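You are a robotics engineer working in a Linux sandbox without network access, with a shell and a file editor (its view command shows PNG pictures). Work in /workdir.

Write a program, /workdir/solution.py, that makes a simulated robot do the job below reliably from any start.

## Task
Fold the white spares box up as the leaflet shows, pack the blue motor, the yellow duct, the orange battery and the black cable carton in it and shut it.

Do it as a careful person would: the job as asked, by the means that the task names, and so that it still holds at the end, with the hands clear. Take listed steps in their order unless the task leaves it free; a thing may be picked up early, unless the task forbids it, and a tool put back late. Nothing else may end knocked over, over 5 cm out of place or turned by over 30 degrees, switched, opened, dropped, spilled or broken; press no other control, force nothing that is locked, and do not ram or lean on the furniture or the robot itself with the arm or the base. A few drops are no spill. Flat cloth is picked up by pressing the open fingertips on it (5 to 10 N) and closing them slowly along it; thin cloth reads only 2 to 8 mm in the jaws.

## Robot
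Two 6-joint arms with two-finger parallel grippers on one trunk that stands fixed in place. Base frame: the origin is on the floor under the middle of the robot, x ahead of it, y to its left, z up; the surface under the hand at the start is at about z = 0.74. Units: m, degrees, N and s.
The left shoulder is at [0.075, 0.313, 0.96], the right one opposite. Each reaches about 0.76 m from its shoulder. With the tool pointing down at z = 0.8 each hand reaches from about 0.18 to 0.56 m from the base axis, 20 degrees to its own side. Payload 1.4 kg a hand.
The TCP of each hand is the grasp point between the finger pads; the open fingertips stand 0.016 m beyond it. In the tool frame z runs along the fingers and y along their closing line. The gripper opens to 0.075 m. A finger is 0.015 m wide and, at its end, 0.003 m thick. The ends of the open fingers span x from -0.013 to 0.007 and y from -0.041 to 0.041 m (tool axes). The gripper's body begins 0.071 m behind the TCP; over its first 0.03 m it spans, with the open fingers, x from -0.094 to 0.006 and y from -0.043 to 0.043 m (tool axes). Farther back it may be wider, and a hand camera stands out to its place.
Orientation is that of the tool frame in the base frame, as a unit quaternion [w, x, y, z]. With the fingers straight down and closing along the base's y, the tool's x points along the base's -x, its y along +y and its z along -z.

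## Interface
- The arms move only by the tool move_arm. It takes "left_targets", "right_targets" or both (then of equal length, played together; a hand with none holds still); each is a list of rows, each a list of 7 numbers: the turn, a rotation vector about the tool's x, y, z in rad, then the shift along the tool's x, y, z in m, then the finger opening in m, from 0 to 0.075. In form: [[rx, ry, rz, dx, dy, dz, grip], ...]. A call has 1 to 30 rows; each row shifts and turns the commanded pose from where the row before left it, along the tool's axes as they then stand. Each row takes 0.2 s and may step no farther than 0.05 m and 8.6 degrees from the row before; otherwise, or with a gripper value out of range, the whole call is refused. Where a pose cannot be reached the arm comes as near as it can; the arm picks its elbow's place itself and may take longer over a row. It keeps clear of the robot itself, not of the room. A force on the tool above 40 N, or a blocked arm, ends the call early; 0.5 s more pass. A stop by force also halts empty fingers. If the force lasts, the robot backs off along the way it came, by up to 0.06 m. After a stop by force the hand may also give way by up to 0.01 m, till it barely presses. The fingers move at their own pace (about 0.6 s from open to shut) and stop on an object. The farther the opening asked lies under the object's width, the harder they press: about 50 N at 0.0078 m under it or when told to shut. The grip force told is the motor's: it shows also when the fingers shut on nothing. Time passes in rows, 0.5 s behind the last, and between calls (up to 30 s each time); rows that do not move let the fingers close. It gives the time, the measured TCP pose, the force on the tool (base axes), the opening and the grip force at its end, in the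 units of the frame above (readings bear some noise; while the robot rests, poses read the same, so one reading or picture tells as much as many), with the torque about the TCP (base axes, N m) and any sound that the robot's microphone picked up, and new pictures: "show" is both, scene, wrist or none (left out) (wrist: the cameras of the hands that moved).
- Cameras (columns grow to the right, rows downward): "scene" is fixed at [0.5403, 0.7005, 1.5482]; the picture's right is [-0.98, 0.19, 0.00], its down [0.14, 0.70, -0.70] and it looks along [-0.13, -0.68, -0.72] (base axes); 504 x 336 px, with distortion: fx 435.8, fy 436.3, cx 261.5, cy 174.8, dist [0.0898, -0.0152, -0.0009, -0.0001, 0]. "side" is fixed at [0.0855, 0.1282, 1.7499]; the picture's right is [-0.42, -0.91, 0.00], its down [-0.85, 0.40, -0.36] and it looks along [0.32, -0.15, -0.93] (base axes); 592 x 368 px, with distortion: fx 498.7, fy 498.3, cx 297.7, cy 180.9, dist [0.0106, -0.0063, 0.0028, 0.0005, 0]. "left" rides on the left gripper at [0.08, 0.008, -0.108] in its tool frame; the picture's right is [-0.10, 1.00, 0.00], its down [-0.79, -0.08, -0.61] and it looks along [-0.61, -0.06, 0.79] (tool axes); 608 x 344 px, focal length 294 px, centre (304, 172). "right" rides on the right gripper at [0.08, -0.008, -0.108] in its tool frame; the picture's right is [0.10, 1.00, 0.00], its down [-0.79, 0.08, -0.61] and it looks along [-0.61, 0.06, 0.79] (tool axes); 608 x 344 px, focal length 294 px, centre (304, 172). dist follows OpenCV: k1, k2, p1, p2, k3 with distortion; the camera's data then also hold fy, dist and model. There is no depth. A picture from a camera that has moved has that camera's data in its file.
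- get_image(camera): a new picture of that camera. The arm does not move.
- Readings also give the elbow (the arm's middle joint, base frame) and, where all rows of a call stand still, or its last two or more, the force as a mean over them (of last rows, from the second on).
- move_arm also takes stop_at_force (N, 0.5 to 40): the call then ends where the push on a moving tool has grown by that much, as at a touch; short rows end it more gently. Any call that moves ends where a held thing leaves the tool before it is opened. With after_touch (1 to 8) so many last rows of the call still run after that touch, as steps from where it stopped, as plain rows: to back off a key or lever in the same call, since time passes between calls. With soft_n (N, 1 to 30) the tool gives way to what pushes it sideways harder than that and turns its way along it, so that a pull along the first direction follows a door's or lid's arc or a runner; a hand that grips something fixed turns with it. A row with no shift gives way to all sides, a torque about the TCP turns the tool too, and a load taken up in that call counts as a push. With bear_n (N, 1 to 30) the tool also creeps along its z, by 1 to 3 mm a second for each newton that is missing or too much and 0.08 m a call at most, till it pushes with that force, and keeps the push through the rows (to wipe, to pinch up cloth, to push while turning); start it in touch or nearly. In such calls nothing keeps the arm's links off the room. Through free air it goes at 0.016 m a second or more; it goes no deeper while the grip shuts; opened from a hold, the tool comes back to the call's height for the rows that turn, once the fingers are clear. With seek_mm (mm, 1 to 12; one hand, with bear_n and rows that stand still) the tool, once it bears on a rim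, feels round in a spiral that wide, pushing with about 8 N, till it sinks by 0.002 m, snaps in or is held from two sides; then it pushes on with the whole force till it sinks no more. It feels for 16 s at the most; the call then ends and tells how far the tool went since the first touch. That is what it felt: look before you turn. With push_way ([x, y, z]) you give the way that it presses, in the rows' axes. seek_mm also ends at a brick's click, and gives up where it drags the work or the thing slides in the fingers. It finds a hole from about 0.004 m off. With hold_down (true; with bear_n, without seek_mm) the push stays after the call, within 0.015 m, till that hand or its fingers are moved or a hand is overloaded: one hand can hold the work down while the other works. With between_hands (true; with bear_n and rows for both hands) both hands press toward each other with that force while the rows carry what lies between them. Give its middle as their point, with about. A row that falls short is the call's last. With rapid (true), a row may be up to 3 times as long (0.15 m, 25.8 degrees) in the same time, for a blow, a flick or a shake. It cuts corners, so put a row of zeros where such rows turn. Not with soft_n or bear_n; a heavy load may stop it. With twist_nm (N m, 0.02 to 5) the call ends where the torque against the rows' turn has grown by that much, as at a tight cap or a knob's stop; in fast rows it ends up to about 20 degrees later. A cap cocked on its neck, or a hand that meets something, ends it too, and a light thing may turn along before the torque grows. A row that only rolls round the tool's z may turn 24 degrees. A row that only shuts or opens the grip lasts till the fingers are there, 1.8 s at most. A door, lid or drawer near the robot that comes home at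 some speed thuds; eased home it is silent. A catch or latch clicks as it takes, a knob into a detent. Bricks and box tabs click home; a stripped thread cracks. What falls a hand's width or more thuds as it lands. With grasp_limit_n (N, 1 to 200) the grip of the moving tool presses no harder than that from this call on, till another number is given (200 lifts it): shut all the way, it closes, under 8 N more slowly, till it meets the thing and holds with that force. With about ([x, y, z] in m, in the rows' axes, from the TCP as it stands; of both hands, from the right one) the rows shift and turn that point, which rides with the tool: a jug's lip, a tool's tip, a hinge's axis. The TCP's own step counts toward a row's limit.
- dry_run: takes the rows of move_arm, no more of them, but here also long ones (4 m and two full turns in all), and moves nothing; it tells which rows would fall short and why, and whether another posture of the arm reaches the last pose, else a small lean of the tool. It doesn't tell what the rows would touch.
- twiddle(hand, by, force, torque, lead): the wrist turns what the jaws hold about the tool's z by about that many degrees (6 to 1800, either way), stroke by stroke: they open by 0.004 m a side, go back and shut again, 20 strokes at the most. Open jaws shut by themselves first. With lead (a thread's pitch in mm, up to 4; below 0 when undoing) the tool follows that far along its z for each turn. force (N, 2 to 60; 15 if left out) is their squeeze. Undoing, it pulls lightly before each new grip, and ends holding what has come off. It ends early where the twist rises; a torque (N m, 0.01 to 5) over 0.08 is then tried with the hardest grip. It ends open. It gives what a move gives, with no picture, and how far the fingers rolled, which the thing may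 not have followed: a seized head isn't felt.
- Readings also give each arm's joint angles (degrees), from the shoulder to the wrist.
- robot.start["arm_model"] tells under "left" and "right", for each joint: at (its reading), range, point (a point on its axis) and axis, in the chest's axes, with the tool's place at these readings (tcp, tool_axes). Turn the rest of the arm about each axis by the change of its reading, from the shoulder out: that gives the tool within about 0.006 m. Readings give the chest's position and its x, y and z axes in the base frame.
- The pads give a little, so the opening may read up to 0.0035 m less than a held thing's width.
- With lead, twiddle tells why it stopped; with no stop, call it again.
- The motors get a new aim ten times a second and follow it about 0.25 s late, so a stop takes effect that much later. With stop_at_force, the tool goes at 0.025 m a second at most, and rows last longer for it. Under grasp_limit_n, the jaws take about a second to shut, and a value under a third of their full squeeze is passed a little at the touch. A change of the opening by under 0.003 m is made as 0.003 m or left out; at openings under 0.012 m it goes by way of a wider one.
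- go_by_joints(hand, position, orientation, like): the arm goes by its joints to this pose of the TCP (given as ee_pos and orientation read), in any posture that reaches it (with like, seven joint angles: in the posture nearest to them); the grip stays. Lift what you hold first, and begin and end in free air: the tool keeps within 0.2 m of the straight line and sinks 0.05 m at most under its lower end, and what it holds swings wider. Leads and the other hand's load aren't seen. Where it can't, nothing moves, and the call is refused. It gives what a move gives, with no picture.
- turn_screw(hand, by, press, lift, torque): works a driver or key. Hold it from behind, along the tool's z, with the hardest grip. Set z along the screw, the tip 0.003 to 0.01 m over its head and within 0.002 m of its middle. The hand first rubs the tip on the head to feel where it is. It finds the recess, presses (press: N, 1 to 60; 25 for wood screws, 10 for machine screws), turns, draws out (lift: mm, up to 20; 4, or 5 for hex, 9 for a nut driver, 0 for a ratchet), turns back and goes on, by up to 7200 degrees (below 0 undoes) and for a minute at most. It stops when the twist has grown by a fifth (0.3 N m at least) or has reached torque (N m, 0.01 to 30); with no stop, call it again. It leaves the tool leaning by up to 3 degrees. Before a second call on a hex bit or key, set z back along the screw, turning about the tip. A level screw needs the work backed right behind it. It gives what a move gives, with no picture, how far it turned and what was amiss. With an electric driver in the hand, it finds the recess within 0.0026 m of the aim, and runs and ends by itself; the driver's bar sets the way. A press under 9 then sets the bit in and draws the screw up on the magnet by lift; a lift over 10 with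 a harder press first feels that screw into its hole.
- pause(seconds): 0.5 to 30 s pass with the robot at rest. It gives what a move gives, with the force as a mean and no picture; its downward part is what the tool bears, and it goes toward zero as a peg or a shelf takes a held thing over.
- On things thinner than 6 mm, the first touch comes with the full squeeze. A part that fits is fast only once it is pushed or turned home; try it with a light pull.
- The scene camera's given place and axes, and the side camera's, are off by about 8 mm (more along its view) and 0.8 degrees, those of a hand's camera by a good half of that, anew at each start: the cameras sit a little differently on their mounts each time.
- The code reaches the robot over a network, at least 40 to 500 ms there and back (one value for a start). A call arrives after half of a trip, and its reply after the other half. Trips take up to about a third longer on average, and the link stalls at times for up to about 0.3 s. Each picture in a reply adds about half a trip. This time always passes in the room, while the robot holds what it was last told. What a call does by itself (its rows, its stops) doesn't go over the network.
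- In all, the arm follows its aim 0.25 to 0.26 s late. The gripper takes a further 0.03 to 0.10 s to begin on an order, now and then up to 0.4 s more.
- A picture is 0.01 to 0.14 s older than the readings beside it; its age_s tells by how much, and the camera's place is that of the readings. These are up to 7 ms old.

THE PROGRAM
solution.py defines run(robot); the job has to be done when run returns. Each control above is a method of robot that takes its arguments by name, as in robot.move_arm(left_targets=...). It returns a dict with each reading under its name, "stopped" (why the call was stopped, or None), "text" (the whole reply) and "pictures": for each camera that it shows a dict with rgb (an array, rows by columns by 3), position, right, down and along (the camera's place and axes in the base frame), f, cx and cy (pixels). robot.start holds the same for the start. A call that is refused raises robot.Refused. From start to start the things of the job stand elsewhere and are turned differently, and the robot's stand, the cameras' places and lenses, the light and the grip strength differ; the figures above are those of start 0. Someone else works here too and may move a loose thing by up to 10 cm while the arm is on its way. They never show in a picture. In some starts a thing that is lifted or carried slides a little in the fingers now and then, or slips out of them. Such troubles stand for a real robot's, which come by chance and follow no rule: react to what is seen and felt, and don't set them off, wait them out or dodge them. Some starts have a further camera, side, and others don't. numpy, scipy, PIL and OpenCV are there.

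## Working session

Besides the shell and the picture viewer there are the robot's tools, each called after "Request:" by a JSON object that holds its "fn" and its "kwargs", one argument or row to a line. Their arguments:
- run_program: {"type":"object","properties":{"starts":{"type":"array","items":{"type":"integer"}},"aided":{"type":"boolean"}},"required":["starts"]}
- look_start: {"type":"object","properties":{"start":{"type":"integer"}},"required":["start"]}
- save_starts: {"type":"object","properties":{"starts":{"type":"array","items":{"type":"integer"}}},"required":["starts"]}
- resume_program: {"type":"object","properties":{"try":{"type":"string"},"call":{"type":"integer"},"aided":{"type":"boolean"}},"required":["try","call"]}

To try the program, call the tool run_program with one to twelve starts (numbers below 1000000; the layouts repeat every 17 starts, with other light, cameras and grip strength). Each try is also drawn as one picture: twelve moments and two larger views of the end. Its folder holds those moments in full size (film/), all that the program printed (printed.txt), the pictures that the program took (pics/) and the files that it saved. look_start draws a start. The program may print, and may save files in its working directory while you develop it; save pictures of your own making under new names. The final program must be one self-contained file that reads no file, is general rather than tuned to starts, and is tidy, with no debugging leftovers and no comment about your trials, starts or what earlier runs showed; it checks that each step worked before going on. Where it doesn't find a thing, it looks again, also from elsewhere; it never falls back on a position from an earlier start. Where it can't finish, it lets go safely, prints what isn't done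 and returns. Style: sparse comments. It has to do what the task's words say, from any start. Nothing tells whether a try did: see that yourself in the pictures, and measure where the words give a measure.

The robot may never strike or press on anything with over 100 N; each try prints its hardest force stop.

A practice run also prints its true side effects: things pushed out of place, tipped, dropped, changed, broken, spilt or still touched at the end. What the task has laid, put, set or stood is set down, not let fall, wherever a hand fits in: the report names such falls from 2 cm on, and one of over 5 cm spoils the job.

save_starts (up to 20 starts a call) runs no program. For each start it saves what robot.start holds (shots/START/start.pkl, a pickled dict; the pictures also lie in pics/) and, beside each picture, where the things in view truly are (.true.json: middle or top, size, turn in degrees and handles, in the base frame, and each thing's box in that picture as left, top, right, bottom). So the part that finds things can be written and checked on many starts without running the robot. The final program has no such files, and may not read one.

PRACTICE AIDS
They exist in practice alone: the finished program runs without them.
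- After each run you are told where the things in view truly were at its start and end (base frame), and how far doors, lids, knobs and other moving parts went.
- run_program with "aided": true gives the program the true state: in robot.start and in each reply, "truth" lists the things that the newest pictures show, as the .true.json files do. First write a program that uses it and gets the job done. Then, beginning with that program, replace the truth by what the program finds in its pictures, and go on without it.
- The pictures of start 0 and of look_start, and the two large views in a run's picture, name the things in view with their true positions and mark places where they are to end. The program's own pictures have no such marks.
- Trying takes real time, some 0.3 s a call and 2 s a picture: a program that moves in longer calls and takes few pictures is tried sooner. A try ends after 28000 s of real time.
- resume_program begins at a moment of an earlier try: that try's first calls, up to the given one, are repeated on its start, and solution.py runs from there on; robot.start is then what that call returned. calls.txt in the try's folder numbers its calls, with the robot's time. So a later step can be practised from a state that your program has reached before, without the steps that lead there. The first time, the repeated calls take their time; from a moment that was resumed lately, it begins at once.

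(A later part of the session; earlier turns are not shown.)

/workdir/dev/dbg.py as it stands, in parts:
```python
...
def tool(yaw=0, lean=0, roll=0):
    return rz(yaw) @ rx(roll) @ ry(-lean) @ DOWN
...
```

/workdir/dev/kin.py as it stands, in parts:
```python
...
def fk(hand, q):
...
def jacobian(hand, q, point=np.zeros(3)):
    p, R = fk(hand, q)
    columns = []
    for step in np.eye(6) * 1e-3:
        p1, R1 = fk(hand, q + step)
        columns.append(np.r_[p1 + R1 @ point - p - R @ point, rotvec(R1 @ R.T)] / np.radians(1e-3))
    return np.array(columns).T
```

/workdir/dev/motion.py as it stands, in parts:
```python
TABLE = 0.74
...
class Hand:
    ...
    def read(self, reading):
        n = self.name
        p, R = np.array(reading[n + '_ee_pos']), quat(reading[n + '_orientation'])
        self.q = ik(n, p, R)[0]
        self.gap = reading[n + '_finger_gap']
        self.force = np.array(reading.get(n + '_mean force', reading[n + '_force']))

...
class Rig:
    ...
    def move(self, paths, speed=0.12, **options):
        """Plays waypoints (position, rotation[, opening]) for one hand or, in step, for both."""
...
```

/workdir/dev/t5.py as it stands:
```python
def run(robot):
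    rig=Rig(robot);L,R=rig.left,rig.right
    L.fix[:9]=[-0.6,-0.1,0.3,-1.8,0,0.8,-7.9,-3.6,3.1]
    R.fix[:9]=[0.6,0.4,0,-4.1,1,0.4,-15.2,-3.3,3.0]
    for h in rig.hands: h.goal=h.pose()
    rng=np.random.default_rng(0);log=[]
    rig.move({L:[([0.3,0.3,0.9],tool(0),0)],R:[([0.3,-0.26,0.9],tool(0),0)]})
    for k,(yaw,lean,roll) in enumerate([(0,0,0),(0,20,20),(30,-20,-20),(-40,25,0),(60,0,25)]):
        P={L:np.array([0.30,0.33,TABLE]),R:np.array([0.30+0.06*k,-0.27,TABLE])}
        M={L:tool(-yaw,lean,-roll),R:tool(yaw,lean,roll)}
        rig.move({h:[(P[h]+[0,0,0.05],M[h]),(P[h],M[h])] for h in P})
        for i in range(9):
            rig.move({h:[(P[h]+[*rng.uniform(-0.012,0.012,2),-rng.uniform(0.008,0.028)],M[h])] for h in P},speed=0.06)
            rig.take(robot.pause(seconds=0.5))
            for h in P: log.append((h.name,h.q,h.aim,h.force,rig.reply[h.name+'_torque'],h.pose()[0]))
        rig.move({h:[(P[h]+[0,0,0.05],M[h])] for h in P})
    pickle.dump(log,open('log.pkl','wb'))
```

```bash
cd /workdir; python3 - <<'E'
s=open('dev/t5.py').read()
s=s.replace("P={L:np.array([0.30,0.33,TABLE]),R:np.array([0.30+0.06*k,-0.27,TABLE])}","P={L:np.array([0.35,0.33,TABLE]),R:np.array([0.45-0.03*k,-0.27,TABLE])}")
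s=s.replace("    pickle.dump(log,open('log.pkl','wb'))","""        pickle.dump(log,open('log.pkl','wb'))
    for M,z in ((tool(0),0.75),(tool(0),0.70),(tool(0),0.78),(tool(0),0.82),(tool(90),0.75),(tool(90,0,0),0.80),(tool(90,20,0),0.75),(tool(0,20),0.75),(tool(0,-20),0.75)):
        rig.move({R:[([0.35,-0.1,0.85],M)]})
        p0,R0=fk('right',R.aim);q=M.T@(np.array([0.35,-0.1,z])-R.goal[0])
        r=robot.dry_run(right_targets=[[0,0,0,*q,0]]+[[0,0,0,*(M.T@[-0.008,0,0]),0]]*29)
        print(z,M[:,0],M[:,2],p0*1000,r['text'][:200].replace('\\n',' '))
""")
open('dev/t5.py','w').write(s)
E
cat dev/kin.py dev/motion.py dev/dbg.py dev/t5.py > solution.py
```

```text
(no output)
```

Request:
{"fn": "run_program", "kwargs": {
  "starts": [13]
}}

```text
start 13: the program ran to its end; ended at 146 s after 119 calls; force stops 3, the hardest at 40 N; side effects: none; picture: runs/010_start13/film.png
truly, at the start (base frame, m): white spares box middle [0.365, 0.034, 0.741], turned -98.0 degrees; blue motor middle [0.445, 0.357, 0.754], turned -2.0 degrees; white spares box inside top [0.367, 0.034, 0.743], turned -98.0 degrees; yellow duct middle [0.388, 0.245, 0.753], turned -75.0 degrees; orange battery middle [0.396, -0.182, 0.75], turned -99.0 degrees; black cable carton middle [0.605, -0.148, 0.749], turned 174.0 degrees; white spares box right side middle [0.347, -0.087, 0.741], turned to 0.0 degrees (shut 90.0, open 0.0); white spares box right front ear middle [0.267, -0.075, 0.741], turned to -0.0 degrees (shut 90.0, open 0.0); white spares box left front ear middle [0.302, 0.166, 0.741], turned to -0.0 degrees (shut 90.0, open 0.0); white spares box left side middle [0.383, 0.155, 0.741], turned to 0.0 degrees (shut 90.0, open 0.0); white spares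 box right back ear middle [0.426, -0.098, 0.741], turned to 0.0 degrees (shut 90.0, open 0.0); white spares box front wall middle [0.286, 0.045, 0.741], turned to -0.0 degrees (shut 90.0, open 0.0); white spares box left back ear middle [0.461, 0.143, 0.741], turned to 0.0 degrees (shut 90.0, open 0.0); white spares box wall top middle [0.263, 0.049, 0.741], turned to -0.0 degrees (shut 90.0, open 0.0); white spares box inner wall middle [0.239, 0.052, 0.741], turned to -0.0 degrees (shut 90.0, open 0.0); white spares box back wall middle [0.444, 0.022, 0.741], turned to -0.0 degrees (shut 90.0, open 0.0)
truly, at the end (base frame, m): white spares box middle [0.365, 0.034, 0.741], turned -98.0 degrees; blue motor middle [0.445, 0.357, 0.754], turned -2.0 degrees; white spares box inside top [0.367, 0.034, 0.743], turned -98.0 degrees; yellow duct middle [0.388, 0.245, 0.753], turned -75.0 degrees; orange battery middle [0.396, -0.182, 0.75], turned -99.0 degrees; black cable carton middle [0.605, -0.148, 0.749], turned 174.0 degrees; white spares box right side middle [0.347, -0.087, 0.741], turned to 0.0 degrees (shut 90.0, open 0.0); spinner nut middle [0.365, 0.455, 0.749], turned -90.0 degrees; white spares box right back ear middle [0.426, -0.098, 0.741], turned to 0.0 degrees (shut 90.0, open 0.0); white spares box right front ear middle [0.267, -0.075, 0.741], turned to -0.0 degrees (shut 90.0, open 0.0); white spares box back wall middle [0.444, 0.022, 0.741], turned to -0.0 degrees (shut 90.0, open 0.0); white spares box left side middle [0.383, 0.155, 0.741], turned to 0.0 degrees (shut 90.0, open 0.0); white spares box right lid wing middle [0.504, -0.1, 0.741], turned to 0.0 degrees (shut 90.0, open 0.0); white spares box front wall middle [0.286, 0.045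, 0.741], turned to -0.0 degrees (shut 90.0, open 0.0); white spares box left front ear middle [0.302, 0.166, 0.741], turned to -0.0 degrees (shut 90.0, open 0.0); front guard middle [0.515, 0.495, 0.767], turned -90.0 degrees
truly, parts that move: white spares box right side turns from 90 (shut) to 0 (open) degrees: 0 at the start, 0 to 0 on the way, 0 at the end; white spares box right front ear turns from 90 (shut) to 0 (open) degrees: -0 at the start, -0 to -0 on the way, -0 at the end; white spares box left front ear turns from 90 (shut) to 0 (open) degrees: -0 at the start, -0 to -0 on the way, -0 at the end; white spares box left side turns from 90 (shut) to 0 (open) degrees: 0 at the start, 0 to 0 on the way, 0 at the end; white spares box right back ear turns from 90 (shut) to 0 (open) degrees: 0 at the start, 0 to 0 on the way, 0 at the end; white spares box front wall turns from 90 (shut) to 0 (open) degrees: -0 at the start, -0 to -0 on the way, -0 at the end; white spares box left back ear turns from 90 (shut) to 0 (open) degrees: 0 at the start, 0 to 0 on the way, 0 at the end; white spares box wall top turns from 90 (shut) to 0 (open) degrees: -0 at the start, -0 to -0 on the way, -0 at the end
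on the tool passed its limit at 40 N (the readings are from after the stop); the commanded pose is now the measured one
  ! stopped stopped in row 3 (right hand): the force on the tool passed its limit at 40 N (the readings are from after the stop); the commanded pose is now the measured one
0.75 [-1.  0.  0.] [ 0.  0. -1.] [ 348.5 -104.9  866.4] right hand would fall short: row 24, 25, 26, 27, 28, 29, 30 (row 24: the arm would meet the robot's body; short by 0.005 m and 0.0 degrees; no clear posture reaches the last pose from here)
0.7 [-1.  0.  0.] [ 0.  0. -1.] [ 348.5 -104.9  866.4] right hand would fall short: row 24, 25, 26, 27, 28, 29, 30 (row 24: the arm would meet the robot's body; short by 0.007 m and 0.0 degrees; no clear posture reaches the last pose from here)
0.78 [-1.  0.  0.] [ 0.  0. -1.] [ 348.5 -104.9  866.4] right hand would fall short: row 25, 26, 27, 28, 29, 30 (row 25: the arm would meet the robot's body; short by 0.01 m and 0.0 degrees; no clear posture reaches the last pose from here)
0.82 [-1.  0.  0.] [ 0.  0. -1.] [ 348.5 -104.9  866.4] every row is in reach
0.75 [-0. -1.  0.] [ 0.  0. -1.] [ 352.6 -110.4  869.9] right hand would fall short: row 24, 25, 26, 27, 28, 29, 30 (row 24: the arm would meet the robot's body; short by 0.006 m and 0.0 degrees; no clear posture reaches the last pose from here)
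0.8 [-0. -1.  0.] [ 0.  0. -1.] [ 352.6 -110.4  869.9] right hand would fall short: row 26, 27, 28, 29, 30 (row 26: the arm would meet the robot's body; short by 0.008 m and 0.0 degrees; no clear posture reaches the last pose from here)
0.75 [-0.  -0.9 -0.3] [ 0.   0.3 -0.9] [ 351.6 -114.7  865. ] right hand would fall short: row 23, 24, 25, 26, 27, 28, 29, 30 (row 23: the arm would meet the robot's body; short by 0.003 m and 0.0 degrees; no clear posture reaches the last pose from here)
0.75 [-0.9  0.  -0.3] [ 0.3  0.  -0.9] [ 343.8 -106.3  859.1] right hand would fall short: row 22, 23, 24, 25, 26, 27, 28, 29, 30 (row 22: the arm would meet the robot's body; short by 0.004 m and 0.0 degrees; no clear posture reaches the last pose from here)
  ! right hand out of reach, approached as far as the arm can: row 7 (row 7: joint 4 at its end (1 is at the shoulder); short by 0.004 m and 5.0 degrees)
0.75 [-0.9  0.   0.3] [-0.3  0.  -0.9] [ 357.7 -104.2  871.6] right hand would fall short: row 26, 27, 28, 29, 30 (row 26: the arm would meet the robot's body; short by 0.004 m and 0.0 degrees; no clear posture reaches the last pose from here)
```

```bash
cd /workdir; python3 - <<'E'
import sys; sys.path.insert(0,'dev')
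from kin import *
import pickle
np.set_printoptions(precision=2,suppress=True,linewidth=200)
D=pickle.load(open('runs/010_start13/log.pkl','rb'))
for h in ('right','left'):
    T=[];E=[];T2=[];Z=[]
    for n,q,aim,F,Tq,p in D:
        if n!=h: continue
        T.append(jacobian(h,q).T@np.r_[F,Tq]);T2.append(jacobian(h,q,np.array([0,0,.016]))[:3].T@F);E.append(np.radians(q-aim));Z.append([p[2]*1000-740,F[2]])
    E=np.array(E);Z=np.array(Z)
    for T in (np.array(T),np.array(T2)):
        print(h,'k',np.array([np.polyfit(E[:,j],T[:,j],1)[0] for j in range(6)]),'k0',(E*T).sum(0)/(E*E).sum(0),'corr',np.array([np.corrcoef(E[:,j],T[:,j])[0,1] for j in range(6)]),'sd',T.std(0))
    print(np.degrees(E).std(0),[np.polyfit(Z[k*9:k*9+9,1],Z[k*9:k*9+9,0],1) for k in range(len(Z)//9)])
E
```

```text
right k [35.41  9.49  9.17  0.11  4.96  1.02] k0 [21.59 19.14 10.3   0.82  4.67  0.38] corr [0.7  0.19 0.23 0.01 0.43 0.3 ] sd [0.78 1.71 1.22 0.82 0.23 0.1 ]
right k [37.36  9.01 10.5   0.08  5.14  0.19] k0 [22.69 18.82 10.57  0.88  5.18  0.24] corr [0.72 0.18 0.25 0.01 0.39 0.07] sd [0.81 1.72 1.29 0.9  0.26 0.08]
[0.89 2.01 1.73 4.07 1.11 1.64] [array([-0.13, -1.78]), array([-0.02,  0.91]), array([-0.17,  1.54]), array([-4.41, 14.18]), array([-2.88, 17.31])]
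left k [14.17 -1.04 -2.42 -2.42  8.44  1.35] k0 [11.4   8.59  0.53  1.02  8.55  1.26] corr [ 0.46 -0.02 -0.14 -0.22  0.74  0.24] sd [0.62 1.79 1.1  0.77 0.25 0.12]
left k [14.96 -1.46 -2.1  -2.43  9.34  0.73] k0 [12.12  8.36  0.53  1.08  9.46  0.98] corr [ 0.47 -0.03 -0.11 -0.2   0.7   0.15] sd [0.65 1.79 1.15 0.84 0.29 0.1 ]
[1.15 2.39 3.55 3.99 1.24 1.2 ] [array([-0.07,  1.38]), array([-0.38, 11.41]), array([-2.62, 17.01]), array([-3.21, 35.21]), array([-0.79, 37.37])]
```

```bash
cd /workdir && ls -la . dev runs v && cat dev/kin.py dev/motion.py dev/dbg.py
```

```text
.:
total 48
drwxr-xr-x  8 agent agent  4096 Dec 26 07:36 .
drwxr-xr-x 22 root  root   4096 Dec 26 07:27 ..
drwxr-xr-x  2 agent agent  4096 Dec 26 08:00 dev
drwxr-xr-x  2 agent agent  4096 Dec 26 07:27 pics
drwxr-xr-x 12 agent agent  4096 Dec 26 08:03 runs
drwxr-xr-x 19 agent agent  4096 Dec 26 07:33 shots
-rw-r--r--  1 agent agent 10401 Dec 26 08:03 solution.py
drwxr-xr-x  3 agent agent  4096 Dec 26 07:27 start0
drwxr-xr-x  2 agent agent  4096 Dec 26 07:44 v

dev:
total 68
drwxr-xr-x 2 agent agent 4096 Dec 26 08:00 .
drwxr-xr-x 8 agent agent 4096 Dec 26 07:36 ..
-rw-r--r-- 1 agent agent 1031 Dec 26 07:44 a2.py
-rw-r--r-- 1 agent agent 1952 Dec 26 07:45 a3.py
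-rw-r--r-- 1 agent agent 1403 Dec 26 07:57 dbg.py
-rw-r--r-- 1 agent agent 4087 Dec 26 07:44 fit0.py
-rw-r--r-- 1 agent agent  955 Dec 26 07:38 geo0.py
-rw-r--r-- 1 agent agent 2343 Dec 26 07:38 geo1.py
-rw-r--r-- 1 agent agent 2408 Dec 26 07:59 kin.py
-rw-r--r-- 1 agent agent 5110 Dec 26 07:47 motion.py
-rw-r--r-- 1 agent agent 1204 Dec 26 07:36 t1.py
-rw-r--r-- 1 agent agent 1708 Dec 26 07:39 t2.py
-rw-r--r-- 1 agent agent 1182 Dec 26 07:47 t3.py
-rw-r--r-- 1 agent agent 1472 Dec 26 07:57 t4.py
-rw-r--r-- 1 agent agent 1480 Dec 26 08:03 t5.py
-rw-r--r-- 1 agent agent 2055 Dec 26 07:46 tips.py

runs:
total 48
drwxr-xr-x 12 agent agent 4096 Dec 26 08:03 .
drwxr-xr-x  8 agent agent 4096 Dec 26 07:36 ..
drwxr-xr-x  4 agent agent 4096 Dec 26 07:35 002_start0
drwxr-xr-x  4 agent agent 4096 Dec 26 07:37 003_start0
drwxr-xr-x  4 agent agent 4096 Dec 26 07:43 004_start13
drwxr-xr-x  4 agent agent 4096 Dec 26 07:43 004_start14
drwxr-xr-x  4 agent agent 4096 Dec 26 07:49 005_start13
drwxr-xr-x  4 agent agent 4096 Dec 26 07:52 006_start13
drwxr-xr-x  4 agent agent 4096 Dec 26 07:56 007_start13
drwxr-xr-x  4 agent agent 4096 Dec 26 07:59 008_start13
drwxr-xr-x  4 agent agent 4096 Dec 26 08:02 009_start13
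drwxr-xr-x  4 agent agent 4096 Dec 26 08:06 010_start13

v:
total 59044
drwxr-xr-x 2 agent agent    4096 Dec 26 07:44 .
drwxr-xr-x 8 agent agent    4096 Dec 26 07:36 ..
-rw-r--r-- 1 agent agent 1306883 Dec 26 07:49 a.png
-rw-r--r-- 1 agent agent 3926114 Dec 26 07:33 all_scene.png
-rw-r--r-- 1 agent agent 3994733 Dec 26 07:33 all_side.png
-rw-r--r-- 1 agent agent 2399972 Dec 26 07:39 blank.npy
-rw-r--r-- 1 agent agent   60994 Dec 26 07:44 cal.pkl
-rw-r--r-- 1 agent agent  751359 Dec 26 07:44 f_13_103.png
-rw-r--r-- 1 agent agent  771134 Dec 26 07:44 f_13_108.png
-rw-r--r-- 1 agent agent  780665 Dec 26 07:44 f_13_113.png
-rw-r--r-- 1 agent agent  785305 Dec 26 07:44 f_13_118.png
-rw-r--r-- 1 agent agent  710900 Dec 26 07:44 f_13_12.png
-rw-r--r-- 1 agent agent  745284 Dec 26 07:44 f_13_123.png
-rw-r--r-- 1 agent agent  810133 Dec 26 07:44 f_13_128.png
-rw-r--r-- 1 agent agent  833634 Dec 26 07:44 f_13_133.png
-rw-r--r-- 1 agent agent  771301 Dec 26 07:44 f_13_138.png
-rw-r--r-- 1 agent agent  727151 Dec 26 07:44 f_13_17.png
-rw-r--r-- 1 agent agent  779248 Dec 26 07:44 f_13_2.png
-rw-r--r-- 1 agent agent  717377 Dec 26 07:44 f_13_22.png
-rw-r--r-- 1 agent agent  732107 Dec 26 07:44 f_13_27.png
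-rw-r--r-- 1 agent agent  727447 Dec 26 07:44 f_13_32.png
-rw-r--r-- 1 agent agent  768724 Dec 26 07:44 f_13_37.png
-rw-r--r-- 1 agent agent  780757 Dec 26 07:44 f_13_42.png
-rw-r--r-- 1 agent agent  783380 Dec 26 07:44 f_13_47.png
-rw-r--r-- 1 agent agent  824914 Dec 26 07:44 f_13_52.png
-rw-r--r-- 1 agent agent  814956 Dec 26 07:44 f_13_57.png
-rw-r--r-- 1 agent agent  688646 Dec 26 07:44 f_13_62.png
-rw-r--r-- 1 agent agent  699371 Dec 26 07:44 f_13_67.png
-rw-r--r-- 1 agent agent  746490 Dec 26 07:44 f_13_7.png
-rw-r--r-- 1 agent agent  733034 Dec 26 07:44 f_13_73.png
-rw-r--r-- 1 agent agent  827954 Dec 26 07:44 f_13_78.png
-rw-r--r-- 1 agent agent  795350 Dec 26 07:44 f_13_83.png
-rw-r--r-- 1 agent agent  754090 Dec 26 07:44 f_13_88.png
-rw-r--r-- 1 agent agent  778758 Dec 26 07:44 f_13_93.png
-rw-r--r-- 1 agent agent  799190 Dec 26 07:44 f_13_98.png
-rw-r--r-- 1 agent agent  685934 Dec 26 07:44 f_14_103.png
-rw-r--r-- 1 agent agent  733172 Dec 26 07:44 f_14_108.png
-rw-r--r-- 1 agent agent  710129 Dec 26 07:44 f_14_113.png
-rw-r--r-- 1 agent agent  731031 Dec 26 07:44 f_14_118.png
-rw-r--r-- 1 agent agent  771449 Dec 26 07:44 f_14_12.png
-rw-r--r-- 1 agent agent  698529 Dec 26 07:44 f_14_123.png
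-rw-r--r-- 1 agent agent  753213 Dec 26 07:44 f_14_128.png
-rw-r--r-- 1 agent agent  788243 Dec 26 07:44 f_14_133.png
-rw-r--r-- 1 agent agent  704524 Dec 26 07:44 f_14_138.png
-rw-r--r-- 1 agent agent  831542 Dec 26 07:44 f_14_17.png
-rw-r--r-- 1 agent agent  847837 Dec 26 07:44 f_14_2.png
-rw-r--r-- 1 agent agent  758330 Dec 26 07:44 f_14_22.png
-rw-r--r-- 1 agent agent  783276 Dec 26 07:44 f_14_27.png
-rw-r--r-- 1 agent agent  785269 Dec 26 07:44 f_14_32.png
-rw-r--r-- 1 agent agent  886202 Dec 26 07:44 f_14_37.png
-rw-r--r-- 1 agent agent  879169 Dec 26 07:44 f_14_42.png
-rw-r--r-- 1 agent agent  866846 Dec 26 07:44 f_14_47.png
-rw-r--r-- 1 agent agent  928241 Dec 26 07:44 f_14_52.png
-rw-r--r-- 1 agent agent  920523 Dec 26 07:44 f_14_57.png
-rw-r--r-- 1 agent agent  740296 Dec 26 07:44 f_14_62.png
-rw-r--r-- 1 agent agent  794733 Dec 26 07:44 f_14_67.png
-rw-r--r-- 1 agent agent  780181 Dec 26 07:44 f_14_7.png
-rw-r--r-- 1 agent agent  658535 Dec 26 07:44 f_14_73.png
-rw-r--r-- 1 agent agent  806043 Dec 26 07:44 f_14_78.png
-rw-r--r-- 1 agent agent  756794 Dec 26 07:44 f_14_83.png
-rw-r--r-- 1 agent agent  701118 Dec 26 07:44 f_14_88.png
-rw-r--r-- 1 agent agent  717583 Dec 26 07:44 f_14_93.png
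-rw-r--r-- 1 agent agent  730101 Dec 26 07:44 f_14_98.png
-rw-r--r-- 1 agent agent 1364153 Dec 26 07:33 s0_left.png
-rw-r--r-- 1 agent agent 1086056 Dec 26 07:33 s0_right.png
-rw-r--r-- 1 agent agent 1368208 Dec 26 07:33 s0_scene.png
-rw-r--r-- 1 agent agent 1615900 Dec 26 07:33 s0_side.png
import numpy as np
from scipy.spatial.transform import Rotation as Rot

def rx(a): return Rot.from_euler('x', a, degrees=True).as_matrix()
def ry(a): return Rot.from_euler('y', a, degrees=True).as_matrix()
def rz(a): return Rot.from_euler('z', a, degrees=True).as_matrix()
def quat(q): return Rot.from_quat([q[1], q[2], q[3], q[0]]).as_matrix()
def rotvec(R): return Rot.from_matrix(R).as_rotvec()
def rotm(v): return Rot.from_rotvec(v).as_matrix()
DOWN = np.diag([-1., 1., -1.])
MIRROR = np.diag([1., -1., 1.])
LIMITS = np.array([[-148, 173], [-88, 118], [18, 175], [-88, 88], [2, 178], [-118, 118.]])
UPPER, FORE, FORE_BEND = 0.264, np.hypot(0.06, 0.245), np.degrees(np.arctan2(0.06, 0.245))
TCP = np.array([0.044, 0, 0.1664])

def fk(hand, q):
    q = [q[0], q[1], *q[-4:]]
    R = rz(q[0]); p = np.array([0.06, -0.3, 0.96]) + R @ [0.02, 0, 0]
    R = R @ ry(q[1]); p = p + R @ [0, 0, UPPER]
    R = R @ ry(q[2]); p = p + R @ [-0.06, 0, 0.245]
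    R = R @ ry(q[3]); p = p + R @ [0, 0, 0.074]
    R = R @ rx(q[4] - 90) @ rz(q[5]); p = p + R @ TCP
    return (p, R) if hand == 'right' else (MIRROR @ p, MIRROR @ R @ MIRROR)

def ik(hand, p, R):
    """Joint angles and the margin to the nearest limit in degrees (below 0: out of reach)."""
    if hand == 'left':
        p, R = MIRROR @ p, MIRROR @ R @ MIRROR
    w = p - R @ TCP - [0.06, -0.3, 0.96]
    q1 = np.degrees(np.arctan2(w[1], w[0]))
    M = rz(-q1) @ R
    pitch = np.degrees(np.arctan2(M[0, 2], M[2, 2])) % 360
    q5 = 90 - np.degrees(np.arcsin(np.clip(M[1, 2], -1, 1)))
    q6 = np.degrees(np.arctan2(M[1, 0], M[1, 1]))
    a = np.hypot(w[0], w[1]) - 0.02 - 0.074 * np.sin(np.radians(pitch))
    b = w[2] - 0.074 * np.cos(np.radians(pitch))
    c = (a * a + b * b - UPPER ** 2 - FORE ** 2) / (2 * UPPER * FORE)
    bend = np.arccos(np.clip(c, -1, 1))
    q2 = np.degrees(np.arctan2(a, b) - np.arctan2(FORE * np.sin(bend), UPPER + FORE * np.cos(bend)))
    q3 = np.degrees(bend) + FORE_BEND
    q = np.array([q1, q2, q3, pitch - q2 - q3, q5, q6])
    margin = min((q - LIMITS[:, 0]).min(), (LIMITS[:, 1] - q).min())
    return q, margin - 100 * max(c - 1, 0)

def jacobian(hand, q, point=np.zeros(3)):
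    p, R = fk(hand, q)
    columns = []
    for step in np.eye(6) * 1e-3:
        p1, R1 = fk(hand, q + step)
        columns.append(np.r_[p1 + R1 @ point - p - R @ point, rotvec(R1 @ R.T)] / np.radians(1e-3))
    return np.array(columns).T

TABLE = 0.74
TIP = np.array([-0.003, 0, 0.016])
STICK = np.array([0.3, 0.85, 0.62, 0.42, 0.42, 0.4])
HANDS = ('left', 'right')


class Trouble(Exception):
    pass


class Hand:
    """One arm. Poses are those of the point between the fingertips, as it truly lies."""

    def __init__(self, name, reading):
        self.name = name
        self.side = 1 if name == 'left' else -1
        self.fix = np.zeros(15)
        self.read(reading)
        self.aim = self.q.copy()
        self.goal = self.pose()
        self.grip = min(self.gap, 0.075)

    def read(self, reading):
        n = self.name
        p, R = np.array(reading[n + '_ee_pos']), quat(reading[n + '_orientation'])
        self.q = ik(n, p, R)[0]
        self.gap = reading[n + '_finger_gap']
        self.force = np.array(reading.get(n + '_mean force', reading[n + '_force']))

    def pose(self, q=None, fix=None):
        fix = self.fix if fix is None else fix
        p, R = fk(self.name, (self.q if q is None else q) + fix[:6])
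        return p + fix[6:9] / 1000 + R @ TIP, R

    def joints(self, p, R):
        q = ik(self.name, p - self.fix[6:9] / 1000 - R @ TIP, R)[0] - self.fix[:6]
        return q, min((q - LIMITS[:, 0]).min(), (LIMITS[:, 1] - q).min())

    def rows(self, aims, grips):
        p0, R0 = fk(self.name, self.aim)
        rows = []
        for q, grip in zip(aims, grips):
            p, R = fk(self.name, q)
            rows.append([*rotvec(R0.T @ R), *(R0.T @ (p - p0)), float(np.clip(grip, 0, 0.075))])
            p0, R0 = p, R
        self.aim = np.array(aims[-1])
        return rows

    def lead(self, poses):
        """Joint aims that run ahead of the poses by what the joints' friction holds back."""
        last = self.joints(*self.goal)[0]
        ahead = np.clip(self.aim - last, -1.5 * STICK, 1.5 * STICK)
        aims = []
        for p, R in poses:
            q, margin = self.joints(p, R)
            if margin < 0.2:
                raise Trouble(f'the {self.name} hand cannot reach {np.round(p, 3)} {np.round(q)}')
            moved = np.clip(np.abs(q - last) / 0.25, 0, 1)
            ahead += moved * (np.sign(q - last) * STICK - ahead)
            aims.append(np.clip(q + ahead, LIMITS[:, 0] + 0.1, LIMITS[:, 1] - 0.1))
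            last = q
        return aims

    def trimmed(self):
        """The joint aim that should take out the present error."""
        error = self.joints(*self.goal)[0] - self.q
        ahead = self.aim - self.q
        way = np.sign(error)
        push = error + way * np.clip(way * ahead, 0.8 * STICK, 2.5 * STICK)
        aim = np.where(np.abs(error) > 0.08, self.q + push, self.aim)
        return np.clip(aim, LIMITS[:, 0] + 0.1, LIMITS[:, 1] - 0.1)


def between(a, b, t):
    return a[0] + (b[0] - a[0]) * t, a[1] @ rotm(rotvec(a[1].T @ b[1]) * t)


class Rig:
    def __init__(self, robot):
        self.robot = robot
        self.left, self.right = self.hands = [Hand(n, robot.start) for n in HANDS]
        self.sounds = []

    def take(self, reply):
        for hand in self.hands:
            hand.read(reply)
        self.reply = reply
        for line in reply['text'].splitlines():
            if 'sound' in line or 'heard' in line or 'reach' in line or 'clear' in line:
                print('  !', line)
        if reply['stopped']:
            print('  ! stopped', reply['stopped'])
        return reply

    def send(self, aims, grips, **options):
        count = len(next(iter(aims.values())))
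        for i in range(0, count, 30):
            rows = {h.name + '_targets': h.rows(aims[h][i:i + 30], grips[h][i:i + 30]) for h in aims}
            self.take(self.robot.move_arm(**rows, **{'show': 'none', **options}))

    def move(self, paths, speed=0.12, **options):
        """Plays waypoints (position, rotation[, opening]) for one hand or, in step, for both."""
        poses = {h: [] for h in paths}
        grips = {h: [] for h in paths}
        at = {h: (*h.goal, h.grip) for h in paths}
        for step in zip(*paths.values()):
            to = {h: (np.array(w[0], float), w[1], w[2] if len(w) > 2 else at[h][2]) for h, w in zip(paths, step)}
            span = max(max(np.linalg.norm(to[h][0] - at[h][0]) / (0.2 * speed),
                           np.linalg.norm(rotvec(at[h][1].T @ to[h][1])) / min(0.11, 2.5 * speed),
                           abs(to[h][2] - at[h][2]) / (0.2 * speed)) for h in paths)
            n = max(int(np.ceil(span - 0.05)), 1)
            for h in paths:
                poses[h] += [between(at[h], to[h], (i + 1) / n) for i in range(n)]
                grips[h] += [at[h][2] + (to[h][2] - at[h][2]) * (i + 1) / n for i in range(n)]
            at = to
        self.send({h: h.lead(poses[h]) for h in paths}, grips, **options)
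        for h in paths:
            h.goal, h.grip = at[h][:2], at[h][2]

    def settle(self, *hands, within=0.001, tries=4):
        for _ in range(tries):
            off = [h for h in hands if np.linalg.norm(h.pose()[0] - h.goal[0]) > within]
            if not off:
                return
            self.send({h: [h.trimmed()] for h in off}, {h: [h.grip] for h in off})

import pickle, os, sys
np.set_printoptions(precision=1, suppress=True, linewidth=200)
PARTS = ['left side', 'right side', 'left front ear', 'right front ear', 'left back ear', 'right back ear', 'front wall', 'wall top', 'inner wall', 'back wall', 'lid', 'left lid wing', 'right lid wing', 'lid flap']
SHORT = dict(zip(PARTS, 'LS RS LF RF LB RB FW WT IW BW LID LW RW FL'.split()))
def truth(r):
    T = {t['name']: t for t in r.get('truth', [])}
    b = T.get('white spares box')
    s = ' '.join('%s=%.0f' % (SHORT[p], T['white spares box ' + p]['now']) for p in PARTS if 'white spares box ' + p in T)
    return (f"box {b['centre']} yaw {b['yaw']} tilt {b['tilt']} " if b else '') + s
def status(rig, *hands):
    return ' '.join(f"{h.name[0]}: err {(h.pose()[0] - h.goal[0]) * 1000} F {h.force} gap {h.gap * 1000:.1f}" for h in hands)
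def tool(yaw=0, lean=0, roll=0):
    return rz(yaw) @ rx(roll) @ ry(-lean) @ DOWN
def angles(r):
    T = {t['name']: t for t in r.get('truth', [])}
    return {SHORT[p]: T['white spares box ' + p]['now'] for p in PARTS if 'white spares box ' + p in T}
def brief(r):
    T = {t['name']: t for t in r.get('truth', [])}
    b = T.get('white spares box')
    return (f"[{b['centre'][0]*1000:.0f} {b['centre'][1]*1000:.0f} {b['centre'][2]*1000:.0f} y{b['yaw']:.0f} t{b['tilt']}] " if b else '') + ' '.join('%s=%.0f' % kv for kv in angles(r).items() if abs(kv[1]) > 0.7)
```

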